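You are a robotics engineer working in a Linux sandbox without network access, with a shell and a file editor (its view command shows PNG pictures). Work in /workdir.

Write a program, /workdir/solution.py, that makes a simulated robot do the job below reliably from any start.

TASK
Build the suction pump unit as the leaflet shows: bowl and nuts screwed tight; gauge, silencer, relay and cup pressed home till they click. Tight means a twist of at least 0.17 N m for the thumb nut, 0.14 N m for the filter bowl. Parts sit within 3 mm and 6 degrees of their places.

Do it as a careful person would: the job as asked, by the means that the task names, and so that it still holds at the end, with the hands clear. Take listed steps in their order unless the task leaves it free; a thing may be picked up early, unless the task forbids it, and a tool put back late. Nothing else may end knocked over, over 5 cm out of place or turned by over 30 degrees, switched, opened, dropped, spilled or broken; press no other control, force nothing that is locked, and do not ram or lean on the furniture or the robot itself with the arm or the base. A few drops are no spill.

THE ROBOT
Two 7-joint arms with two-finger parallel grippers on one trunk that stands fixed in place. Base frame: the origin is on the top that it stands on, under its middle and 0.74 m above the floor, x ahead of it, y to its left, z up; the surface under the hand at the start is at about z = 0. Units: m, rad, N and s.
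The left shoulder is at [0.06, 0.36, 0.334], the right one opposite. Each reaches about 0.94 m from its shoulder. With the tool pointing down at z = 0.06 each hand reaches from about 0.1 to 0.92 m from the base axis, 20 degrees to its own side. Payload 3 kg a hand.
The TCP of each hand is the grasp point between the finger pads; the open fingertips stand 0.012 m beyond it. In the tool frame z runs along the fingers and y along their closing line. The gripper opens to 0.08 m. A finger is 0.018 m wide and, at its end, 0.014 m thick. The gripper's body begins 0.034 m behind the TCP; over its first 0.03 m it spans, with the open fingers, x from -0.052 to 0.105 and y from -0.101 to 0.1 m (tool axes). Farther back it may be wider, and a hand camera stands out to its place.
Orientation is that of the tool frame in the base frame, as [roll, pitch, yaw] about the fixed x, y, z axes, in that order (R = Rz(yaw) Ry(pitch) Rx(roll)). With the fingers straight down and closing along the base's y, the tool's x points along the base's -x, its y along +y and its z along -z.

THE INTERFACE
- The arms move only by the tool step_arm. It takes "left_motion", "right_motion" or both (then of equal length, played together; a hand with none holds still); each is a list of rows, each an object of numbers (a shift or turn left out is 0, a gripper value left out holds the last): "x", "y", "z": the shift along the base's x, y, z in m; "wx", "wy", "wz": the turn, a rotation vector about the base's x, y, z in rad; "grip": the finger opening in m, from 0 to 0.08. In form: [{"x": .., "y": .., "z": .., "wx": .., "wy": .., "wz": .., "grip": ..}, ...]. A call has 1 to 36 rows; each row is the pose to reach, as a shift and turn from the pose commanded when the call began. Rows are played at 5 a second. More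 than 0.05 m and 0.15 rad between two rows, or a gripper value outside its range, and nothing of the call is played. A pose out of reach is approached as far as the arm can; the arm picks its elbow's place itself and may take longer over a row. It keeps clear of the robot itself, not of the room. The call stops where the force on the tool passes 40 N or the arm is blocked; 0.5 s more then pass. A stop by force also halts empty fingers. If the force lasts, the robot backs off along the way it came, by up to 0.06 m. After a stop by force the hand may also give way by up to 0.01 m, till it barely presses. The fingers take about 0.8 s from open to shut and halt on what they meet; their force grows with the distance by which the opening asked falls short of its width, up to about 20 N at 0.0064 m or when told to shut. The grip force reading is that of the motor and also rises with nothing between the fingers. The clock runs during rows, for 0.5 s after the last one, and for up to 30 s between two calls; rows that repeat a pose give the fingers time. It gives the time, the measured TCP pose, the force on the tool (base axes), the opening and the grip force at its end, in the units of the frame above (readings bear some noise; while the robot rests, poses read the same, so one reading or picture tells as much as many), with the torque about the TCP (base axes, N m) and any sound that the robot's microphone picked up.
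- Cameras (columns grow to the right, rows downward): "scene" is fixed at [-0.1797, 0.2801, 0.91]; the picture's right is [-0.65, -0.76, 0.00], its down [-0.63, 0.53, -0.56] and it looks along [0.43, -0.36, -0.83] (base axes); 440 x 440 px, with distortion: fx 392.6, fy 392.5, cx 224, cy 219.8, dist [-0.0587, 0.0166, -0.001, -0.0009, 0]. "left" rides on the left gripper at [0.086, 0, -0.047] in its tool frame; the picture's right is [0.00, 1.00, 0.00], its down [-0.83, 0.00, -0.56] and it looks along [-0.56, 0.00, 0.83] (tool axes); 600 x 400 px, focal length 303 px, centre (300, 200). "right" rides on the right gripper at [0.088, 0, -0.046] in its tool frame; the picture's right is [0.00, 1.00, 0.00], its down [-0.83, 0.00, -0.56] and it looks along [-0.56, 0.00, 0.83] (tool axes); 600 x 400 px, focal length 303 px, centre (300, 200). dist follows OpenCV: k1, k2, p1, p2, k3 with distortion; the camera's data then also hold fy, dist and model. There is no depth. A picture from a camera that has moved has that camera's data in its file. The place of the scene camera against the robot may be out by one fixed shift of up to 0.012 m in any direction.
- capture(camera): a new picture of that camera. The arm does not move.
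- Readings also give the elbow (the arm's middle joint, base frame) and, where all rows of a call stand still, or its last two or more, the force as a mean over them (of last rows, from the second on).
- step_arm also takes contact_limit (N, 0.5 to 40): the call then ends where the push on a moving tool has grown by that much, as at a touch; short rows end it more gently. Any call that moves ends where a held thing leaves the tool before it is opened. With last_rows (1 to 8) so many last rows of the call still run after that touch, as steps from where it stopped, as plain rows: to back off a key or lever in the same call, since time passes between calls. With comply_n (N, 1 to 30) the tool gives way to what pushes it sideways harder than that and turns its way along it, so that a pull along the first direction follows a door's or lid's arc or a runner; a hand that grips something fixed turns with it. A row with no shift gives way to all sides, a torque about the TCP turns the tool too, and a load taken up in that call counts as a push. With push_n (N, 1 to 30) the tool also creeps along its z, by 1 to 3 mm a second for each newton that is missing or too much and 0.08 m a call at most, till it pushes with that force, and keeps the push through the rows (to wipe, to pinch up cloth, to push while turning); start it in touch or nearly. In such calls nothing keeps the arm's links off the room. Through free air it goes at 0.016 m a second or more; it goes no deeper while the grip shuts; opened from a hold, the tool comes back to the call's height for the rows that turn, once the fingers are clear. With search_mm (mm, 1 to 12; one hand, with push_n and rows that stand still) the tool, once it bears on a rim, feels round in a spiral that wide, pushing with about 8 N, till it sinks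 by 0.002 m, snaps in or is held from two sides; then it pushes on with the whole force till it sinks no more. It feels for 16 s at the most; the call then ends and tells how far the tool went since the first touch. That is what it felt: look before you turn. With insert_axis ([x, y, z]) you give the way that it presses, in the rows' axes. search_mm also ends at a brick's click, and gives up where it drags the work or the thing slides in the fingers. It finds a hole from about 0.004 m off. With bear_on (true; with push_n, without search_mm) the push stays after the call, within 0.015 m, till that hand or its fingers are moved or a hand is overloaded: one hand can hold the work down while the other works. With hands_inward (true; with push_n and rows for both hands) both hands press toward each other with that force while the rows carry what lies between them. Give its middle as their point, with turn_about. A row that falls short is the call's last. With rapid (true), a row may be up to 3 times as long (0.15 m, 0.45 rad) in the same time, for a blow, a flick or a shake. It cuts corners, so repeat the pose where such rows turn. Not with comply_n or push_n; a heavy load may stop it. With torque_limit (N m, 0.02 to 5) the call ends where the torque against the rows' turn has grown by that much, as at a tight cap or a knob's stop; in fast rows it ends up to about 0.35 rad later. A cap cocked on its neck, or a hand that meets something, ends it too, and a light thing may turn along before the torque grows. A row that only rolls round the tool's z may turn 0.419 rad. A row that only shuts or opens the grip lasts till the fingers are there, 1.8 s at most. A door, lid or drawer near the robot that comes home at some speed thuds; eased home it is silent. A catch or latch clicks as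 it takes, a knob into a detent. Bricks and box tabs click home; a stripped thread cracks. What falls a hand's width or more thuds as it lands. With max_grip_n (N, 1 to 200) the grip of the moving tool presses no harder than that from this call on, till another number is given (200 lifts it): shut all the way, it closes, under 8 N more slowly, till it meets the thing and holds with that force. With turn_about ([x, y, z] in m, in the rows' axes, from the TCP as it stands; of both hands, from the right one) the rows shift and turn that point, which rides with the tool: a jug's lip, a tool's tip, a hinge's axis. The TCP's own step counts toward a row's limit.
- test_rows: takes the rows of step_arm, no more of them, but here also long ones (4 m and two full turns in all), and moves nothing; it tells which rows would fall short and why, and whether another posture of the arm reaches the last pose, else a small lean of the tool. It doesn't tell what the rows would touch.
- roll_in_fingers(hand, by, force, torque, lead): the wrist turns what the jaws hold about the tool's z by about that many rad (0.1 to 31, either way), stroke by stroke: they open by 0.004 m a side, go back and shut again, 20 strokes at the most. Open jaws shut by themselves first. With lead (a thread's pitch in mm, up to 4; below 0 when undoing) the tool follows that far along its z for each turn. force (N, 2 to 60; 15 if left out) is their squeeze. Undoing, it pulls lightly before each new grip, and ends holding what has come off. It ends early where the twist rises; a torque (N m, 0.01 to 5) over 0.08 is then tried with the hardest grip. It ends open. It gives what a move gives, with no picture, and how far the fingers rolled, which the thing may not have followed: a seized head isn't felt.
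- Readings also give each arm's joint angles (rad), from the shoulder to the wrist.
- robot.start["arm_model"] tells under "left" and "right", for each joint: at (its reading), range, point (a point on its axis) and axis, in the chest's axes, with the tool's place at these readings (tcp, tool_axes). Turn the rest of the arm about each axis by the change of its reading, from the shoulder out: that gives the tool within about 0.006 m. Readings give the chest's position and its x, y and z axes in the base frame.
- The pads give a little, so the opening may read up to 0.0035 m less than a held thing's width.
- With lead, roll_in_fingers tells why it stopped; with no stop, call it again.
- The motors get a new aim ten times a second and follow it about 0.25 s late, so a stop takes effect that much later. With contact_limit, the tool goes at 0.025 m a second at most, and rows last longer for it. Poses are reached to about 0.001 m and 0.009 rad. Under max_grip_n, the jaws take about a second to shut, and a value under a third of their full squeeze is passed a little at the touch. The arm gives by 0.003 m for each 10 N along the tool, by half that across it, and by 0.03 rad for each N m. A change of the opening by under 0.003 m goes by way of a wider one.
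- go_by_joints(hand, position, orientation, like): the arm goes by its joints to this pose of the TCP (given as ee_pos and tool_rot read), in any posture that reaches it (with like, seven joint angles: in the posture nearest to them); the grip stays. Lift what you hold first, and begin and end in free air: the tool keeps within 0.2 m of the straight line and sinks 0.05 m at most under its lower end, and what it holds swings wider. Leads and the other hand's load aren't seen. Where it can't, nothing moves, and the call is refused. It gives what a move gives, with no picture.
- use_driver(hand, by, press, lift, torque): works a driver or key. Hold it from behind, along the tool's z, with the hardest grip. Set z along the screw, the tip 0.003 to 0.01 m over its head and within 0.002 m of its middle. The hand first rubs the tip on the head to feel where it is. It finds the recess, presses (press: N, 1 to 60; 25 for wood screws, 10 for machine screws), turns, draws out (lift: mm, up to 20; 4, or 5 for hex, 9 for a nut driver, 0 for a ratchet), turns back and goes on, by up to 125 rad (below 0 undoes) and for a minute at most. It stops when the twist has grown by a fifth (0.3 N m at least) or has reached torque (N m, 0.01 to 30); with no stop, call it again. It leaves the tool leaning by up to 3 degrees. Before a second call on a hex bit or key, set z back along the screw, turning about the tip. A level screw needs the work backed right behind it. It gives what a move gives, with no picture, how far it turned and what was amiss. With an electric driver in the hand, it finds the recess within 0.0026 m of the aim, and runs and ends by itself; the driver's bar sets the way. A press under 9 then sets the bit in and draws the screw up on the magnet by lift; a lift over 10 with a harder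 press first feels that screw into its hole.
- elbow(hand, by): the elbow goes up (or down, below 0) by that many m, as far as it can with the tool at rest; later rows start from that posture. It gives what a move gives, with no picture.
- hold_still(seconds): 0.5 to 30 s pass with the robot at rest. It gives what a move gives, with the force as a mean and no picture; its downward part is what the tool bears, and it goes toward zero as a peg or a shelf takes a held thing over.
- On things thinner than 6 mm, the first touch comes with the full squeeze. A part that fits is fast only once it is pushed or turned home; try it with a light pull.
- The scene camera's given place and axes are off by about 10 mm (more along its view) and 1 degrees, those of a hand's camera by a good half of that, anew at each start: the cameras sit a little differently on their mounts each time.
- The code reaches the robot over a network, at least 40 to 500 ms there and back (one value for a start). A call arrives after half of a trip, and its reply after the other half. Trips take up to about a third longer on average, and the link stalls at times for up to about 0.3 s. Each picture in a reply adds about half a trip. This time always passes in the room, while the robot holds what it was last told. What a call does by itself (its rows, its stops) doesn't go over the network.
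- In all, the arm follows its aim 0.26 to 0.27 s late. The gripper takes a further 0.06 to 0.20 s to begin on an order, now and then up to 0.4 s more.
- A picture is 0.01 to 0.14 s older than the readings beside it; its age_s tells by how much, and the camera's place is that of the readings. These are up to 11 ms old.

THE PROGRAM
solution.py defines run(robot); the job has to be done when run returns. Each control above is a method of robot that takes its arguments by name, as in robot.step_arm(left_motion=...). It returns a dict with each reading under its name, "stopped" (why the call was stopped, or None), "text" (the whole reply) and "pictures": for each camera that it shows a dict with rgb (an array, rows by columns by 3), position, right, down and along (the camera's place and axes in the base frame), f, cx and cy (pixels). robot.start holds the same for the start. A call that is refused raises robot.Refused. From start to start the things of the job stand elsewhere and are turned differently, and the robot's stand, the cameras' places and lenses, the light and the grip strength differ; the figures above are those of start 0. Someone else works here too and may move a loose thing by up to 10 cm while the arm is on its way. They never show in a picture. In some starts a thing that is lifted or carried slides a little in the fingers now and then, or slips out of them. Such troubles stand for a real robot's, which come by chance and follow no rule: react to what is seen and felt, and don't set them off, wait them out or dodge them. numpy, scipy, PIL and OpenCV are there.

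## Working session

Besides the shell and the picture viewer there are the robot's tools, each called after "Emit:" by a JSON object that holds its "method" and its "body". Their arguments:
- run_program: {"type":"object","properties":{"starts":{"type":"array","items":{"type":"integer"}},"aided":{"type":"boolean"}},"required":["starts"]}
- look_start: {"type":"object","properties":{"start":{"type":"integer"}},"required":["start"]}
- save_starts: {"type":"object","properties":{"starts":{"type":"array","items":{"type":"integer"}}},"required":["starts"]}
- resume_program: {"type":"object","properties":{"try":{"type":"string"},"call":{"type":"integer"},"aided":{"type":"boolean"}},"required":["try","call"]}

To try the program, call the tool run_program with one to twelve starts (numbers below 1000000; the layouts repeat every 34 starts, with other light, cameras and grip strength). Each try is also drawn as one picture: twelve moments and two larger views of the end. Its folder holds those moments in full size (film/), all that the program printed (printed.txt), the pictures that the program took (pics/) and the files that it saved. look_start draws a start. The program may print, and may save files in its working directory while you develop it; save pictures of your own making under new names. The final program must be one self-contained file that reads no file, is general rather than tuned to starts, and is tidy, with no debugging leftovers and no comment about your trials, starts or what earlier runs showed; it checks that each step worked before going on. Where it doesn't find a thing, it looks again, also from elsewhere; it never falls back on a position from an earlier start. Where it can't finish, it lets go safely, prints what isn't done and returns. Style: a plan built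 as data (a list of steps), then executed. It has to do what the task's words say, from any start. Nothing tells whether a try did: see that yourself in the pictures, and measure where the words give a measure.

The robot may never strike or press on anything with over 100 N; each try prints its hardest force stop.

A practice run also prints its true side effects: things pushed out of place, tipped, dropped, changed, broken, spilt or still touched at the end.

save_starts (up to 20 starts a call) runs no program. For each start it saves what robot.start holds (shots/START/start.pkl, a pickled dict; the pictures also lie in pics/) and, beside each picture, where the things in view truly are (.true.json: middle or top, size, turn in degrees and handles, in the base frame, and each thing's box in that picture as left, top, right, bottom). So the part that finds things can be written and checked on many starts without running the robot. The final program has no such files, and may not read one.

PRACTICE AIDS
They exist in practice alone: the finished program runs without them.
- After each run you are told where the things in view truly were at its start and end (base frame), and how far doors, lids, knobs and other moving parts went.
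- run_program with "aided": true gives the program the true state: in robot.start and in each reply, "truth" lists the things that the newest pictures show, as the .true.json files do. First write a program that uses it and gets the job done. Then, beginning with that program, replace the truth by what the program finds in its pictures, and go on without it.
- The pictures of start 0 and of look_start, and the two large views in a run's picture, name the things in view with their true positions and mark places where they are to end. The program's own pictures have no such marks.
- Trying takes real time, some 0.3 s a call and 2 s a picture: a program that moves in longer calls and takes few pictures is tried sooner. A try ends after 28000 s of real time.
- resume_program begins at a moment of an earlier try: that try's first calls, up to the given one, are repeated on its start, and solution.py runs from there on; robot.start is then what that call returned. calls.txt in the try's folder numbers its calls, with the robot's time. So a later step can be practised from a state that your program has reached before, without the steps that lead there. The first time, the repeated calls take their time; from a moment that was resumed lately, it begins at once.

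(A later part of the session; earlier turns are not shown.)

```bash
cd /workdir && cat src/e_body.py src/f_bench.py
```

```text
# ---------------------------------------------------------------- the robot

class Body:
    """The robot's controls and its latest readings."""

    def __init__(self, robot):
        self.robot, self.reading, self.clicks = robot, robot.start, 0
        self.limits = {h: np.sort(np.array(robot.start['arm_model'][h]['range']).T * JOINT_SIGNS[h] + JOINT_OFFSETS, 0)
                       for h in HANDS}

    def call(self, control, **arguments):
        try:
            reply = getattr(self.robot, control)(**arguments)
        except self.robot.Refused as refusal:
            raise Trouble(f'{control} was refused: {refusal}') from None
        if 'clock' in reply:
            self.reading = reply
        self.clicks += any(sound in str(reply.get('heard')) for sound in ('click', 'snap'))
        return reply

    def joints(self, hand):
        return np.array(self.reading[hand + '_joint angles']) * JOINT_SIGNS[hand] + JOINT_OFFSETS

    def pose(self, hand):
        rot = Rotation.from_euler('xyz', self.reading[hand + '_tool_rot']).as_matrix()
        return frame(rot, self.reading[hand + '_ee_pos'])

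    def opening(self, hand):
        return self.reading[hand + '_opening']

    def grip(self, hand, opening):
        self.call('step_arm', **{hand + '_motion': [{'grip': float(np.clip(opening, 0, 0.08))}]})

    def motion(self, hand, pose, pace=0.02, **fingers):
        """The rows that take the tool straight to a pose, by so many metres each."""
        start = self.pose(hand)
        way = np.r_[pose[:3, 3] - start[:3, 3], rotvec(pose[:3, :3] @ start[:3, :3].T)]
        count = min(36, int(max(norm(way[:3]) / pace, norm(way[3:]) / 0.13)) + 1)
        return {hand + '_motion': [dict(zip(('x', 'y', 'z', 'wx', 'wy', 'wz'), (way * (k + 1) / count).tolist()), **fingers)
                                   for k in range(count)]}

    def reaches(self, hand, pose):
        """Whether the robot would take the tool straight to a pose."""
        return 'would fall short' not in self.call('test_rows', **self.motion(hand, pose))['text']

    def glide(self, hand, pose, limit, pace=0.02):
        """Moves the tool straight to a pose, or until it pushes with so many newtons. Tells whether it got there."""
        reply = self.call('step_arm', **self.motion(hand, pose, pace), contact_limit=limit)
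        return not reply['stopped'] and norm(self.pose(hand)[:3, 3] - pose[:3, 3]) < 0.005

    def nudge(self, hand, offset, limit, pace=0.02):
        return self.glide(hand, shift(offset) @ self.pose(hand), limit, pace)

    def settle(self, hand, pose, point, axis):
        """Trims the tool's pose until a point that rides with it is in line with its goal along an axis."""
        for _ in range(4):
            if norm(np.cross(apply(self.pose(hand), point) - apply(pose, point), axis)) < 0.0003:
                return
            self.call('step_arm', **self.motion(hand, between(self.pose(hand), pose, [0.6])[0]))

    def swing_to(self, hand, q):
        """Goes by the joints, in pieces short enough for the robot to keep to the way. Tells whether it did."""
        start = self.joints(hand)
        for pieces in range(int(np.abs(q - start)[:6].max() / 1.2) + 1, 8):
            stops = np.linspace(start, q, 8 * pieces + 1)
            track = forward(hand, stops)[:, 7, :3, 3]
            legs = [track[8 * k:8 * k + 9] for k in range(pieces)]
            if all(norm(leg - np.linspace(leg[0], leg[-1], 9)).max() < 0.12
                   and leg[:, 2].min() > leg[[0, -1], 2].min() - 0.03 for leg in legs):
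                break
        for stop in stops[8::8]:
            pose = forward(hand, stop)[7]
            try:
                reply = self.call('go_by_joints', hand=hand, position=pose[:3, 3].tolist(), orientation=euler(pose),
                                  like=((stop - JOINT_OFFSETS) * JOINT_SIGNS[hand]).tolist())
            except Trouble:
                return False
            if reply['stopped']:
                raise Trouble(reply['stopped'])
            if np.abs(self.joints(hand) - stop).max() > 0.15:
                return False
        return True


# ---------------------------------------------------------------- what is known about the bench

HEADINGS = np.arange(12) * np.pi / 6
SURE = 0.25


def fence(*solids):
    return Thing('fence', Shape(*solids, spacing=1))


# Routes keep above LOW_ZONE. Until the room has been measured, they also keep out of the zones where it might be.
LOW_ZONE = fence(slab(-200, 800, -1400, 700, 0, 50))
UNKNOWN_ZONES = fence(
    slab(-200, 800, -1400, 700, 0, 110), slab(700, 900, -1400, 900, 0, 1500),
    Solid(slab(450, 900, -1400, 400, 0, 0).lower, slab(650, 900, -1400, 400, 0, 320).upper, 'grey'))


def overlap(a, b):
    return min(a.distance(b.centre), b.distance(a.centre)) < 0.003


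def behind_balls(eye, points, balls, radii):
    """Whether any of some balls lies between an eye and each point."""
    rays = points - eye
    along = np.clip(rays @ (balls - eye).T / (rays * rays).sum(1)[:, None], 0, 1)
    return (norm(eye + along[..., None] * rays[:, None] - balls) < radii).any(1)


class Bench:
    """The room and the work as the cameras have shown them, and the ways to move and look among them."""

    def __init__(self, body, kit):
        self.body, self.kit, self.held = body, Counter(kit), None
        self.cameras = {h: Camera(h, inv(body.pose(h)) @ given_pose(body.reading['pictures'][h])) for h in HANDS}
        self.shunned, self.trails = ({hand: [] for hand in HANDS} for _ in range(2))
        self.wall, self.furniture, self.screens = -0.52, [UNKNOWN_ZONES], [FEET, POLE]
        self.chassis, self.boards, self.fitted = None, [], []
        self.leads, self.last_seen = {}, {}

    # ---- the model

    def unfitted(self):
        """How many parts of each kind must be lying about."""
        return self.kit - Counter(part.name for part in self.fitted + [self.held] if part)

    def loose(self):
        """The likeliest reading of the leads: no two parts in one place, and no more of a kind than there are."""
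        kept, left = [], self.unfitted()
        for lead in sorted(self.leads, key=self.leads.get, reverse=True):
            if left[lead.name] and not any(overlap(lead, other) for other in kept):
                kept.append(lead)
                left[lead.name] -= 1
        return kept

    def assembly(self, without=None):
        """The chassis and the parts fitted to it, whose poses are kept in its frame."""
        parts = [t.at(self.chassis.pose @ t.pose) for t in self.fitted if t is not without]
        return [self.chassis] + parts if self.chassis else []

    def things(self, without=None):
        return self.assembly(without) + [t for t in self.boards + self.loose() if t is not without]

    def space(self, hand, things, other_q=None, transit=False):
        walls = [fence(slab(-1000, 1000, -2000, self.wall / MM + 12 * transit, 0, 1500))] + self.furniture + [LOW_ZONE] * transit
        other_q = RESTS[OTHER[hand]][0] if other_q is None else other_q
        return Space(hand, self.body.limits[hand], walls, things, other_q, self.shunned[hand])

    def forget(self, thing):
        self.leads = {lead: score for lead, score in self.leads.items() if not overlap(lead, thing)}

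    # ---- moving

    def travel(self, hand, postures, load=None):
        """Takes an arm through free air to the first of some postures that it can get to, and tells which."""
        body, opening, trail = self.body, self.body.opening(hand), self.trails[hand]
        space = self.space(hand, self.things(), body.joints(OTHER[hand]), transit=True)

        def slide_to(q):
            return np.abs(q - body.joints(hand)).max() < 0.01 or body.glide(hand, forward(hand, q)[7], 8)

        def swing_to(q):
            trail.append(body.joints(hand))
            if not (arrived := body.swing_to(hand, q)):
                self.shunned[hand].append(q)
            return arrived

        slide_to(space.roomier(body.joints(hand), opening, load))
        for k, q in enumerate(postures[:5]):
            goal = space.roomier(q, opening, load)
            for _ in range(2):
                if not (way := space.route(body.joints(hand), goal, opening, load, trail[-12:])):
                    break
                if all(map(swing_to, way)) and (goal is q or slide_to(q)):
                    return k
        self.shunned[hand] += list(postures[:5])
        raise Trouble(f'the {hand} arm found no way')

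    def park(self, hand):
        if np.abs(self.body.joints(hand) - RESTS[hand])[:, :6].max(1).min() > 0.1:
            self.travel(hand, RESTS[hand])
        self.trails[hand].clear()

    def free_spots(self):
        """Level spots on the table and the boards with room all round, the best first."""
        spots = lattice(np.arange(0.16, 0.52, 0.02), np.arange(self.wall + 0.12, 0.3, 0.02), [0.004])
        ring = spots[:, None] + 0.035 * turn(2, HEADINGS)[:, 0]
        on_board = np.min([board.distance(ring) for board in self.boards], 0) < 0
        spots[:, 2] = BOARD_TOP * on_board[:, 0]
        raised = np.vstack([points[points[:, 2] > BOARD_TOP * (t in self.boards) + 0.002, :2]
                            for t in self.things() for points in [t.cloud()]])
        room = np.min([cKDTree(raised).query(spots[:, :2])[0], FEET.distance(spots) - 0.06]
                      + [t.distance(spots + 0.004 * UP) - 0.03 for t in self.screens], 0)
        worth = np.minimum(room, 0.11) - 0.05 * norm(spots - self.chassis.centre) - 0.05 * np.ptp(on_board * 1, axis=1)
        return spots[np.argsort(-worth)]

    # ---- looking

    def snap(self, hand):
        picture = self.body.call('capture', camera=hand)['pictures'][hand]
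        return View(picture, self.cameras[hand], self.body.pose(hand), self.body.opening(hand))

    def look(self, target, distance, tilt, hands=None, headings=HEADINGS, unlike=(), cover=None):
        """A picture of a point from about that far off and that far from plumb, or None if no camera gets there.

        It is taken from another side than the views in unlike, and shows as many of the points in cover as it can.
        """
        target = np.asarray(target, float)
        reach, heading, pitch, lean = lattice(distance * np.array([1, 1.25, 1.55]), headings,
                                              tilt + np.array([0, -0.25, 0.25, 0.5]), (0, 0.4, -0.4)).T
        rots = turn(2, heading) @ turn(0, lean) @ turn(1, np.arccos(MOUNT[2, 2]) - pitch) @ DOWN
        tools = frame(rots, target - reach[:, None] * (rots @ MOUNT[:3, 2]) - rots @ MOUNT[:3, 3])
        eyes = tools @ MOUNT
        costs = 2 * np.abs(angle_between(-eyes[:, :3, 2], UP) - tilt) + 8 * (reach - distance)
        for view in unlike:
            costs += 3 * np.maximum(0, 0.9 - angle_between(eyes[:, :3, 2], view.pose[:3, 2]))
            costs += np.maximum(0, 1.2 - angle_between(eyes[:, :3, 0], view.pose[:3, 0]))
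        if cover is not None:
            local = apply(inv(eyes), cover[norm(cover - target) < 0.35])
            costs -= 3 * (np.abs(local[..., :2]) < local[..., 2:] * [0.8, 0.5]).all(-1).mean(1)
        near = [t for t in self.things() if t.distance(target) > 0.008] + self.holder()
        for thing, offset in product(self.screens + near, ((0.012, 0, 0), (-0.012, 0, 0), (0, 0.012, 0), (0, -0.012, 0))):
            costs += thing.hides(eyes[:, :3, 3], np.tile(target + offset, (len(eyes), 1)))
        for hand in hands or sorted(HANDS, key=lambda h: norm(BASES[h] - target) + 0.1 * (h == 'left')):
            space = self.space(hand, self.things(), self.body.joints(OTHER[hand]) if self.held else None, transit=True)
            usable = np.flatnonzero(space.hand_gap(tools, 0.08) > 0.02)
            usable = usable[np.argsort(costs[usable])[:150]]
            which, q = space.solutions(tools[usable], 0.2)
            prices = costs[usable][which] + 0.3 * np.abs(q - self.body.joints(hand)).max(1)
            prices[space.strain(q) > 4] = np.inf
            postures = [q for _, k, q in space.choices(which, q, prices, 10, 0.02)
                        if not self.behind_arm(hand, q, eyes[usable[k], :3, 3], target[None])[0]]
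            try:
                if postures:
                    self.held or self.park(OTHER[hand])
                    self.travel(hand, postures)
                    return self.snap(hand)
            except Trouble:
                continue
        return None

    def holder(self):
        """The hand that holds a part, if one does, as a thing that hides others."""
        hands = [self.held.hand] if self.held else []
        return [Thing('hand', hand_shape(round(self.body.opening(hand), 4)), self.body.pose(hand)) for hand in hands]

    def both_views(self, target):
        """Pictures of the held part: by its hand's camera and, if it can get there, by the other one from aslant."""
        hand = self.held.hand
        heading = np.arctan2(*self.body.pose(hand)[1::-1, 1])
        side = self.look(target, 0.21, 1.0, [OTHER[hand]], heading + np.radians([35, -35, 55, -55, 125, -125, 145, -145]))
        self.park(OTHER[hand])
        return [self.snap(hand)] + [side] * bool(side)

    @staticmethod
    def behind_arm(hand, q, eye, points):
        upper = BALL_LINKS <= 4
        return behind_balls(eye, points, link_balls(forward(hand, q))[upper], BALL_RADII[upper])

    def look_round(self, target, sights, hands=None):
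        """Pictures of a point from different sides, one for each distance and tilt as far as they can be had."""
        views = []
        for distance, tilt in sights:
            views += filter(None, [self.look(target, distance, tilt, hands, unlike=views)])
        return views

    def sweep(self, distance, tilt, least, near=None):
        """Pictures that cover the table, those near a point first, till no patch of so many unseen spots is left."""
        unseen = lattice(np.arange(-0.02, 0.6, 0.025), np.arange(self.wall + 0.02, 0.36, 0.025), [0.02])
        unseen = unseen[np.min([t.distance(unseen) for t in self.screens], 0) > 0.012]
        while len(unseen):
            crowd = (norm(unseen[:, None] - unseen) < 0.6 * distance).sum(1)
            if crowd.max() < least:
                return
            target = unseen[(crowd / (1 if near is None else 0.03 + norm(unseen - near))).argmax()]
            view, done = self.look(target, distance, tilt, cover=unseen), norm(unseen - target) < 0.06
            if view:
                seen = view.shows(unseen, self.screens, 30) & (norm(unseen - view.eye) < 1.4 * distance)
                for hand in HANDS:
                    seen &= ~self.behind_arm(hand, self.body.joints(hand), view.eye, unseen)
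                done |= seen
                yield view
            unseen = unseen[~done]

    # ---- getting to know the bench

    def survey(self):
        """Finds the room, the chassis, the boards and the parts, and calibrates the cameras on the chassis."""
        self.chassis, self.boards, self.leads = None, [], {}
        self.park('left')
        walls = [self.look((0.3, -0.6, 0), 0.45, 0.75, ['right'], [-QUARTER])]
        if walls[0] is None:
            raise Trouble('the side wall could not be looked at')
        self.wall = (wall_foot(walls) or self.wall - 0.025) + 0.025
        fronts = self.front_views(0.42)
        overviews = list(self.sweep(0.34, 0, 12))
        self.find_chassis(overviews)
        self.wall = wall_foot(walls + overviews) or self.wall
        self.find_furniture(fronts)
        self.find_boards(overviews)
        for view in overviews:
            self.notice(view, KINDS)

    def find_furniture(self, views):
        leaflet, panel = Thing('leaflet', LEAFLET), Thing('panel', PANEL)
        for distance in (0.5, 0.36, None):
            options = [[locate(leaflet, views, (0.54, y, -1.8), (0.72, y + 0.08, -1.35)) for y in self.wall + ticks(0.2, 0.1) + 0.4],
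                       [locate(panel, views, (0.35, self.wall + 0.6, 0), (0.6, self.wall + 1.0, 0), 0.02)]]
            leaflet, panel = (max((fit(t, views, (5, 4, 3, 2), FLAT) for t in kind), key=lambda t: agreement(t, views))
                              for kind in options)
            if min(agreement(leaflet, views), agreement(panel, views)) > 0.3:
                break
            if not distance:
                raise Trouble('the leaflet and the switch panel were not made out')
            views = self.front_views(distance) or views
        stand = Thing('stand', LEAFLET_STAND, leaflet.pose)
        back = max(0.7, apply(stand.pose, stand.shape.corners)[:, 0].max())
        self.furniture = [stand, panel, fence(slab(back / MM, 1200, -1400, 900, 0, 1500))]
        self.screens = [FEET, POLE, stand, panel]

    def front_views(self, distance):
        return [view for y, hand in ((self.wall + 0.42, 'right'), (self.wall + 0.85, 'left'))
                if (view := self.look((0.5, y, 0), distance, 0.55, [hand, OTHER[hand]], [0, 0.4, -0.4]))]

    def find_chassis(self, views):
        rough = locate(Thing('chassis', CHASSIS), views, (0.1, self.wall + 0.1, -np.pi), (0.5, 0.25, np.pi))
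        self.chassis = rough
        sights = ((0.24, 0.58), (0.24, 0.3), (0.16, 0.58), (0.18, 0.75))
        close = [view for hand in HANDS for view in self.look_round(rough.centre - 0.02 * UP, sights, [hand])]
        if any(sum(view.camera is camera for view in close) < 2 for camera in self.cameras.values()):
            raise Trouble('the chassis could not be looked at with both cameras')
        options = [rough.at(rough.pose @ spin(angle)) for angle in (0, np.pi)]
        self.chassis = calibrate(options, close, views)
        if agreement(self.chassis, close) < 0.35:
            raise Trouble('the chassis was not made out')

    def find_boards(self, views):
        """Finds two patches of wood, and tells by their edges which is the small board and which the large."""
        taken, readings, score = [self.chassis], [], cache(partial(agreement, views=views, occluders=self.screens))
        for _ in range(2):
            rough = locate(Thing('board', SMALL_BOARD), views, (0.1, self.wall + 0.05, 0), (0.5, 0.3, np.pi),
                           allowed=lambda spots: np.min([t.distance(spots) for t in taken], 0) > 0.05)
            readings.append([max((fit(relocate(Thing('board', shape, rough.pose @ spin(angle)), views, 0.045, 0.15),
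                                      views, (6, 4, 3, 2), FLAT, self.screens) for angle in (0, QUARTER)), key=score)
                             for shape in (SMALL_BOARD, LARGE_BOARD)])
            taken.append(max(readings[-1], key=score))
        small, large = max(((a[0], b[1]) for a, b in (readings, readings[::-1])), key=lambda pair: sum(map(score, pair)))
        laden = either_way(Thing('board', LADEN_BOARD, large.pose), views, self.screens)
        self.boards = [either_way(small, views, self.screens), large.at(laden.pose)]

    # ---- finding the parts

    def notice(self, view, names, on_chassis=False):
        """Notes the parts of some kinds that a picture seems to show."""
        solid = self.screens + ([] if on_chassis else [self.chassis])

        def allowed(spots):
            inside = (spots[:, 0] > -0.1) & (spots[:, 0] < 0.7) & (spots[:, 1] > self.wall) & (spots[:, 1] < 0.5)
            seen = view.shows(spots, self.screens)
            return inside & seen & (np.min([t.distance(spots * [1, 1, 0.2]) for t in solid], 0) > 0)

        for name in names:
            for score, thing in sightings(view, name, allowed):
                rivals = [lead for lead in self.leads if lead.name == name and overlap(lead, thing)]
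                if score > max([0.2] + [self.leads[lead] for lead in rivals]) and not self.in_assembly(thing):
                    self.leads = {lead: s for lead, s in self.leads.items() if lead not in rivals} | {thing: score}

    def in_assembly(self, thing):
        """Whether a supposed part is really a piece of the chassis or one of the parts fitted to it."""
        return any(t.distance(thing.centre) < (0.015 if t.name == thing.name else 0) for t in self.assembly())

    def missing(self):
        return list(self.unfitted() - Counter(lead.name for lead in self.loose()))

    def examine(self, lead):
        """Looks closely at a lead from two sides, and corrects or drops it and the leads round it."""
        views = self.look_round(lead.centre, [(0.16, 0.58)] * 2)
        self.last_seen[lead.name] = lead.centre
        if len(views) < 2:
            del self.leads[lead]
            return []
        self.boards = [fit(board, views, (4, 3, 2), FLAT, self.things(board)) if board.distance(lead.centre) < 0.06 else board
                       for board in self.boards]
        studied = []
        for old in [t for t in self.leads if norm(t.centre - lead.centre) < 0.13]:
            occluders = self.screens + [t for t in self.things() if t.name in KINDS and not overlap(t, old)] + [self.chassis]
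            if old is lead or all(view.shows(old.centre[None], occluders, 35)[0] for view in views):
                del self.leads[old]
                score, thing = study(old.name, views, old.centre, occluders)
                if score > SURE:
                    self.leads[thing] = score + 0.15
                    studied += [thing] * (old is lead)
        for view in views:
            self.notice(view, set(self.missing() + [lead.name] * (not studied)))
        return studied

    def follow_leads(self, name):
        for _ in range(6):
            leads = [t for t in self.loose() if t.name == name] or [t for t in self.leads if t.name == name]
            if not leads:
                return None
            for thing in self.examine(max(leads, key=self.leads.get)):
                if thing in self.loose():
                    return thing
                self.leads.pop(thing, None)
        return None

    def find(self, name):
        """A loose part of a kind, seen closely just now. If no lead is borne out, the table is searched again."""
        if thing := self.follow_leads(name):
            return thing
        for distance, tilt in ((0.28, 0.1), (0.24, 0.55)):
            for view in self.sweep(distance, tilt, 1, self.last_seen.get(name)):
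                self.notice(view, set(self.missing() + [name]), on_chassis=True)
                if thing := self.follow_leads(name):
                    return thing
        raise Trouble(f'no {name} was found')

    def refit_chassis(self, view, occluders=()):
        """Corrects the chassis's pose from a close picture, and tells how far that moved it."""
        old, occluders = self.chassis, [*occluders, *self.assembly()[1:]]
        new = fit(old, [view], (3, 2, 1.5), FLAT, occluders)
        if agreement(new, [view], occluders) < 0.45:
            sought = [fit(relocate(old, [view], *span), [view], (5, 3, 2, 1.5), FLAT, occluders)
                      for span in ((0.015, 0.1), (0.1, 0.4))]
            new = max([new] + sought, key=lambda option: agreement(option, [view], occluders))
        if agreement(new, [view], occluders) < 0.25:
            raise Trouble('the chassis is not where it was')
        self.chassis = new
        return norm(new.cloud() - old.cloud()).max()
```

```bash
cd /workdir && cat src/h_skills.py src/i_plan.py
```

```text
# ---------------------------------------------------------------- handling the parts

ATTEMPTS = 8
PATIENCE = 1500
HOPS = [np.zeros(3)] * 2 + [radius * np.array([np.cos(a), np.sin(a), 0]) for radius, count in ((0.0009, 4), (0.0017, 6))
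                            for a in np.arange(count) * 2 * np.pi / count + 1000 * radius]
GRIP_SPREAD = np.array([0.0007, 0.0002, 0.001, 0.015, 0.025, 0.02])


@dataclass
class Step:
    """A part that goes to a site of the chassis, and how it is made fast there.

    The heights are those of its underside, in millimetres: where it enters, where it comes to rest, and at home.
    Where the fingers have no room, it may be let go by as much as drop above its rest.
    """
    part: str
    site: tuple
    entry: float
    rest: float
    home: float
    finish: str = 'leave'
    pitch: float = 0.0
    torque: float = 0.0
    drop: float = 0.0

    def seat(self, height):
        return shift(np.array([*self.site, height]) * MM)


@dataclass
class Hold:
    """A part in a hand, and a rotation of the tool at which it can be laid down."""
    hand: str
    name: str
    grasp: Grasp
    lie: np.ndarray


class Fitter:
    """Carries out the steps, checks each, and tries again where one did not work."""

    def __init__(self, robot, parts):
        self.body = Body(robot)
        self.bench = Bench(self.body, parts)
        self.exits, self.doubted, self.staged, self.placed = {}, [], [], None

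    def persist(self, action):
        """Tries something until it works, so many times and for so many seconds at most."""
        deadline = self.body.reading['clock'] + PATIENCE
        for shunned in self.bench.shunned.values():
            shunned.clear()
        for attempt in range(1, ATTEMPTS + 1):
            try:
                return action()
            except Trouble:
                self.recover()
                if attempt == ATTEMPTS or self.body.reading['clock'] > deadline:
                    raise

    def carry_out(self, step):
        def go_on():
            if self.placed is None:
                self.bring(step)
            getattr(self, step.finish)(step)

        self.placed, self.body.clicks = None, 0
        self.persist(go_on)

    def bring(self, step):
        """Gets a part from wherever it is on to its site, planning afresh after every move."""
        bench = self.bench
        for _ in range(10):
            part = self.held_part() if bench.held else bench.find(step.part)
            seat = bench.chassis.pose @ step.seat(step.rest)
            moves = Planner(bench, part, seat, step.drop * MM).best(bench.held)
            if not moves:
                self.set_down() if bench.held else self.make_room(part, seat)
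            elif not bench.held:
                self.pick(part, moves[0])
            elif isinstance(moves[0], Meeting):
                self.hand_over(moves[0])
            elif self.insert(step, moves[0]):
                return
        self.set_down()
        raise Trouble(f'the {step.part} could not be brought to its site')

    def make_room(self, part, seat):
        """Moves one loose part to a free spot: the one that is wanted, or else one that is near it or near its seat."""
        bench = self.bench
        fresh = [t for t in bench.loose() if all(norm(t.centre - spot) > 0.04 for spot in self.staged)]
        focus = part.centre if part in fresh else seat[:3, 3]
        near = [t for t in fresh if norm(t.centre - focus) < 0.14]
        for lead in sorted(near, key=lambda t: norm(t.centre - focus) - t.centre[2]):
            leads = [t for t in bench.loose() if t.name == lead.name and overlap(t, lead)]
            for thing in [part] if lead is part else bench.examine(leads[0]) if leads else ():
                if approach := Planner(bench, thing).snatching():
                    self.pick(thing, approach)
                    return self.set_down()
        self.staged.clear()
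        raise Trouble(f'the hands have no room at the {part.name}')

    # ---- going in and drawing back

    def hover(self, approach):
        """Brings a hand high above one of the tool poses of an approach, and tells which pose that is."""
        bench, body, hand = self.bench, self.body, approach.hand
        bench.park(OTHER[hand])
        if not bench.held:
            body.grip(hand, approach.opening)
        k = bench.travel(hand, approach.hovers, bench.held.grasp.load if bench.held else None)
        tool, top = approach.tools[k], forward(hand, approach.hovers[k])[7, :3, 3]
        if not body.reaches(hand, tool):
            self.balk(hand, tool, 'the arm cannot go down there')
        self.exits[hand] = top, unit(top - tool[:3, 3])
        return tool

    def balk(self, hand, tool, reason):
        """Gives up a tool pose, so that the next plan takes another one if it can."""
        way = between(self.body.pose(hand), tool, [0.3, 0.6, 1])
        self.bench.shunned[hand].append(follow(hand, self.body.joints(hand), way)[-1])
        raise Trouble(reason)

    def come_down(self, hand, tool):
        if self.body.glide(hand, shift(0.025 * self.exits[hand][1]) @ tool, 6):
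            self.body.glide(hand, tool, 4, 0.003)
        if norm((self.body.pose(hand) - tool)[:3, 3]) > 0.004:
            self.balk(hand, tool, 'the hand met something on its way down')

    def withdraw(self, hand):
        """Draws a hand back the way it came in."""
        if hand in self.exits:
            top, way = self.exits.pop(hand)
            if not any(self.body.nudge(hand, max(0, (top - self.body.pose(hand)[:3, 3]) @ way) * way, limit)
                       for limit in (10, 20)):
                raise Trouble(f'the {hand} hand is caught')

    def recover(self):
        """Takes both hands back into free air."""
        for hand in HANDS:
            with suppress(Trouble):
                self.withdraw(hand)

    # ---- the part in the hand

    def held_part(self):
        held = self.bench.held
        return Thing(held.name, held.grasp.shape, self.body.pose(held.hand) @ inv(held.grasp.pose))

    def close_on(self, hand, part, tool, width=None):
        """Shuts a hand that stands at about a tool pose on a part, and tells the grasp that this gives.

        The pads centre the part; along them it stays where it was.
        """
        body, opening = self.body, self.body.opening(hand)
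        body.grip(hand, 0)
        width = width or max(body.opening(hand) + 0.001, 0.007)
        if not -0.0048 < body.opening(hand) - width < 0.003:
            body.grip(hand, opening)
            self.balk(hand, tool, f'the fingers missed the {part.name}')
        miss = apply(inv(body.pose(hand)), tool[:3, 3])
        return Grasp(part.shape, inv(part.pose) @ tool @ shift(-miss * [1, 0, 1]), width)

    def feel(self):
        """Checks that the part is still between the pads as it was."""
        held, opening = self.bench.held, self.body.opening(self.bench.held.hand)
        if opening < 0.002:
            self.bench.last_seen[held.name] = self.held_part().centre * [1, 1, 0]
            self.bench.held = None
            self.withdraw(held.hand)
            self.body.grip(held.hand, 0.06)
            raise Trouble(f'the {held.name} slipped out of the fingers')
        if abs(opening - held.grasp.width + 0.001) > 0.0045:
            held.grasp = Grasp(held.grasp.shape, held.grasp.pose, opening + 0.001)
            self.recover()
            self.set_down()
            raise Trouble(f'the {held.name} turned in the fingers')

    def regard(self, views):
        """Measures afresh how the part sits between the pads, and tells how far it had slid.

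        The likeliest case comes first and counts most: it is as it was, it has sunk, or it has shifted anyhow.
        """
        held, belief = self.bench.held, self.held_part()
        kind, tool, fingers = KINDS[held.name], self.body.pose(held.hand), [view.fingers[0] for view in views]
        ray, closing = unit(belief.centre - views[0].eye), tool[:3, 1]
        depth, angle = lattice(ticks(0.012, 0.002), ticks(0.65, 0.05)).T
        shifted = shift(np.outer(depth, ray)) @ about(tool[:3, 3], rotmat(np.outer(angle, closing))) @ belief.pose
        sinking = np.outer(np.arange(0.002, 0.016, 0.0004), closing * closing[2] - UP)
        cases = [(1.15, 1, [belief.pose]), (1.08, 1.5, search(kind, views, belief.pose[None], sinking)[0]),
                 (1, 4, search(kind, views, shifted, np.outer(ticks(0.012, 0.0004), np.cross(ray, closing)), 3)[0])]
        options = []
        for credit, slack, poses in cases:
            for pose in poses:
                prior = pose, GRIP_SPREAD * [slack, 1, slack, 1, slack, 1], tool[:3, :3]
                part = fit(belief.at(pose), views, (4, 3, 2, 1.5), FREE, fingers, prior=prior)
                options.append((credit * agreement(part, views, fingers), part))
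        part = max(options, key=first)[1]
        held.grasp = Grasp(part.shape, inv(part.pose) @ tool, held.grasp.width)
        return norm(part.cloud() - belief.cloud()).max()

    # ---- picking, passing and putting down

    def pick(self, part, approach):
        bench, hand = self.bench, approach.hand
        tool, view, others = self.hover(approach), bench.snap(hand), bench.things(without=part)
        lying = part.pose, [0.003, 0.003, 0.0005, 0.02, 0.02, 0.05], np.eye(3)
        seen = fit(part, [view], occluders=others, prior=lying)
        if merit(seen, [view]) > 0.2 and norm(seen.centre - part.centre) < 0.004:
            part, tool = part.at(shift(seen.centre - part.centre) @ part.pose), shift(seen.centre - part.centre) @ tool
        elif view.shows(part.centre[None], others, 20)[0] and all(norm(spot - part.centre) > 0.003 for spot in self.doubted):
            self.doubted.append(part.centre)
            bench.leads[part] = SURE
            bench.notice(view, [part.name])
            raise Trouble(f'the {part.name} is no longer where it was')
        self.come_down(hand, tool)
        if approach.grasp:
            part = part.at(tool @ inv(approach.grasp.pose))
        grasp = self.close_on(hand, part, tool, approach.grasp and approach.grasp.width)
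        bench.held = Hold(hand, part.name, grasp, tool[:3, :3])
        bench.forget(part)
        self.withdraw(hand)
        self.feel()

    def hand_over(self, meeting):
        bench, body, held = self.bench, self.body, self.bench.held
        giver, taker, grasp = held.hand, OTHER[held.hand], meeting.grasp
        bench.park(taker)
        body.grip(taker, grasp.span)
        bench.travel(giver, [meeting.giving], held.grasp.load)
        self.feel()
        bench.travel(taker, meeting.taking)
        self.exits[taker] = body.pose(taker)[:3, 3], -body.pose(taker)[:3, 2]
        body.glide(taker, self.held_part().pose @ grasp.pose @ shift(0, 0, -0.06), 6)
        self.feel()
        self.regard([bench.snap(giver), bench.snap(taker)])
        tool = self.held_part().pose @ grasp.pose
        if hands_gap((inv(held.grasp.pose) @ grasp.pose)[None], held.grasp.width, grasp.span) < 0.001:
            raise Trouble(f'the {held.name} slid too far for the other hand to take it')
        if body.reaches(taker, tool) and body.glide(taker, tool @ shift(0, 0, -0.028), 5):
            body.settle(taker, tool @ shift(0, 0, -0.028), np.zeros(3), tool[:3, 2])
            body.nudge(taker, 0.028 * tool[:3, 2], 5, 0.003)
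        if norm((body.pose(taker) - tool)[:3, 3]) > 0.004:
            self.balk(taker, tool, 'the hands could not meet')
        grasp = self.close_on(taker, self.held_part(), tool, grasp.width)
        bench.held = Hold(taker, held.name, grasp, grasp.pose[:3, :3] if grasp.slant < 0.85 else DOWN)
        body.grip(giver, held.grasp.span)
        back = -body.pose(giver)[:3, 2]
        self.exits = {giver: (body.pose(giver)[:3, 3] + STANDOFF * back, back)}
        self.withdraw(giver)
        bench.park(giver)
        self.feel()

    def set_down(self):
        """Lays a held part on a free spot of the bench, from where it can be picked up anew."""
        bench, body, held = self.bench, self.body, self.bench.held
        if not held:
            return
        opening, spots, options = min(held.grasp.span + 0.004, 0.08), bench.free_spots()[:40:2], []
        for price, rot in enumerate((held.lie, DOWN)):
            reach = -(np.vstack([held.grasp.load, box_points(hand_boxes(opening), 1)]) @ rot[2]).min()
            tools = frame(turn(2, HEADINGS) @ rot, spots[:, None] + (reach + 0.004) * UP).reshape(-1, 4, 4)
            costs = 4 * price + 0.1 * np.arange(len(spots)).repeat(len(HEADINGS))
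            options.append(descent(bench.space(held.hand, bench.things()), held.grasp, tools, opening, CRUISE, costs))
        if not any(options):
            raise Trouble(f'there is no room to put the {held.name} down')
        tool = self.hover(cheapest(options))
        if body.glide(held.hand, shift(0, 0, 0.02) @ tool, 3):
            body.glide(held.hand, shift(0, 0, -0.007) @ tool, 2, 0.0015)
        body.grip(held.hand, opening)
        self.staged.append(self.held_part().centre)
        bench.leads[self.held_part()], bench.held = 1.0, None
        self.withdraw(held.hand)

    # ---- fitting

    def insert(self, step, approach):
        """Lowers the held part on to its site, feeling round if it lands on a rim. False if it needs a new plan."""
        bench, body, hand = self.bench, self.body, approach.hand
        tool = self.hover(approach)
        seat = inv(bench.chassis.pose) @ tool @ inv(approach.grasp.pose)
        depth, overshoot = step.entry * MM - seat[2, 3], 0.003 * (seat[2, 3] < (step.rest + 1) * MM)
        for hop in HOPS:
            self.feel()
            view = bench.snap(hand)
            if max(self.regard([view]), bench.refit_chassis(view, [self.held_part()])) > 0.003:
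                self.withdraw(hand)
                return False
            above = shift(hop + (depth + 0.004) * UP) @ bench.chassis.pose @ seat @ bench.held.grasp.pose
            if body.glide(hand, above, 5):
                body.settle(hand, above, inv(bench.held.grasp.pose)[:3, 3], UP)
                if body.nudge(hand, -0.008 * UP, 3, 0.001):
                    body.nudge(hand, (0.004 - depth - overshoot) * UP, 4, 0.0015)
            if body.clicks or self.held_part().pose[2, 3] < seat[2, 3] + min(0.004, depth / 2):
                break
            body.nudge(hand, max(0.003, above[2, 3] + 0.004 - body.pose(hand)[2, 3]) * UP, 12)
        else:
            self.withdraw(hand)
            self.set_down()
            raise Trouble(f'the {step.part} would not go on')
        if step.finish == 'press' and not body.clicks:
            body.nudge(hand, ((step.home - 5) * MM - self.held_part().pose[2, 3]) * UP, 14, 0.001)
        body.grip(hand, approach.opening)
        self.placed, bench.held = Thing(step.part, approach.grasp.shape, seat), None
        bench.fitted.append(self.placed)
        self.withdraw(hand)
        self.measure(step, hand)
        return True

    def measure(self, step, hand, tight=False):
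        """Looks at the part on its site and notes its height. If it does not sit there, it counts as loose again."""
        bench, view, placed = self.bench, self.bench.snap(hand), self.placed
        bench.refit_chassis(view)
        site, others = bench.chassis.pose @ placed.pose, bench.assembly(without=placed)
        heights = np.arange(step.home - 3, step.entry + 2) * MM - site[2, 3]
        pose = search(KINDS[step.part], [view], shift(np.outer(heights, UP)) @ site, np.zeros((1, 3)))[0][0]
        sitting = pose, [0.001, 0.001, 0.005, 0.05, 0.05, 0.05], np.eye(3)
        part = fit(placed.at(pose), [view], (3, 2, 1.5), FREE, others, prior=sitting)

        def sits(thing):
            offset = thing.pose[:3, 3] - site[:3, 3]
            return (norm(offset[:2]) < 0.0027 and angle_between(thing.axis, UP) < 0.09
                    and step.home - 3 < thing.pose[2, 3] / MM < step.rest + 2.7)

        if merit(part, [view]) > SURE and sits(part):
            placed.pose[2, 3] = part.pose[2, 3]
        elif tight or step.finish == 'press' and self.body.clicks:
            placed.pose[2, 3] = step.home * MM
        else:
            bench.fitted.remove(placed)
            bench.leads[part], self.placed = 1.0, None
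            studied = bench.examine(part)
            if not studied or not sits(part := studied[0]):
                raise Trouble(f'the {step.part} does not sit on its site')
            bench.forget(part)
            bench.fitted.append(placed)
            placed.pose[2, 3], self.placed = part.pose[2, 3], placed

    def leave(self, step):
        """A part that only lies in its place needs nothing more."""

    def press(self, step):
        """Presses a part home with the shut fingertips, unless it has clicked home already."""
        bench, body, shape = self.bench, self.body, self.placed.shape
        if body.clicks:
            return
        grasp = Grasp(shape, frame(DOWN, (shape.corners[:, 2].max() + 0.0135) * UP), 0.0)
        approach = Planner(bench, self.placed, bench.chassis.pose @ step.seat(step.home)).from_above([grasp], 0.002)
        if not approach:
            raise Trouble(f'there is no room to press the {step.part}')
        hand, tool = approach.hand, self.hover(approach)
        body.glide(hand, shift(0, 0, self.placed.pose[2, 3] - step.home * MM + 0.004) @ tool, 5)
        body.glide(hand, shift(0, 0, -0.014) @ tool, 30, 0.001)
        self.withdraw(hand)
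        body.grip(hand, 0.06)
        self.measure(step, hand)
        if not body.clicks and self.placed.pose[2, 3] / MM > step.home + 1:
            raise Trouble(f'the {step.part} has not clicked home')

    def screw(self, step):
        """Rolls a nut or the bowl down its thread, stroke by stroke, until the twist shows that it is tight."""
        bench, body = self.bench, self.body
        plan = Planner(bench, self.placed, bench.chassis.pose @ step.seat(step.home)).screwing()
        if not plan:
            raise Trouble(f'there is no room to turn the {step.part}')
        approach, stroke = plan
        hand, tool = approach.hand, shift(0, 0, 0.001) @ self.hover(approach)
        self.come_down(hand, tool)
        thread = 2 * np.pi * (step.rest - step.home + 1.5) / step.pitch
        for _ in range(int(thread / (stroke - 0.2)) + 2):
            reply = body.call('roll_in_fingers', hand=hand, by=stroke, force=15, torque=step.torque, lead=step.pitch)
            if reply['stopped'] or body.call('step_arm', **body.motion(hand, tool, grip=approach.opening))['stopped']:
                break
        tight = 'rose to the torque' in str(reply['stopped'])
        self.withdraw(hand)
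        self.measure(step, hand, tight)
        if not tight or self.placed.pose[2, 3] / MM > step.home + 2.7:
            self.balk(hand, tool, f'the {step.part} is not tight')


# ---------------------------------------------------------------- the job

PLAN = [
    Step('rubber pad', NEST, entry=27, rest=8.5, home=8.5, drop=10),
    Step('vacuum pump', NEST, entry=27, rest=20.5, home=20.5),
    Step('clamp plate', NEST, entry=77, rest=42.3, home=42.3),
    Step('thumb nut', STUD_A, entry=63.3, rest=53.4, home=47.3, finish='screw', pitch=1, torque=0.25),
    Step('thumb nut', STUD_B, entry=63.3, rest=53.4, home=47.3, finish='screw', pitch=1, torque=0.25),
    Step('valve coil', VALVE, entry=81.5, rest=36.6, home=36.6),
    Step('filter element', FILTER, entry=48, rest=32.5, home=32.5),
    Step('thumb nut', VALVE, entry=81.5, rest=72.5, home=66.6, finish='screw', pitch=1, torque=0.25),
    Step('filter bowl', FILTER, entry=62.5, rest=31.3, home=25.4, finish='screw', pitch=2, torque=0.22),
    Step('bronze silencer', VENT, entry=31.6, rest=19, home=15.5, finish='press'),
    Step('vacuum gauge', PORT, entry=33.3, rest=20.5, home=17, finish='press'),
    Step('suction cup', BARB, entry=42, rest=36, home=33.2, finish='press'),
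    Step('relay', SOCKET, entry=24.2, rest=17, home=14, finish='press')]


def run(robot):
    fitter, left = Fitter(robot, [step.part for step in PLAN]), list(PLAN)
    try:
        fitter.persist(fitter.bench.survey)
        while left:
            fitter.carry_out(left[0])
            left.pop(0)
    except Trouble as trouble:
        print(f'Stopped: {trouble}. Not done: ' + ', '.join(step.part for step in left))
    for tidy in (fitter.set_down, partial(fitter.bench.park, 'left'), partial(fitter.bench.park, 'right')):
        try:
            tidy()
        except Trouble as trouble:
            print(f'While clearing the hands: {trouble}.')
    if not left:
        print('The pump unit is built.')
```

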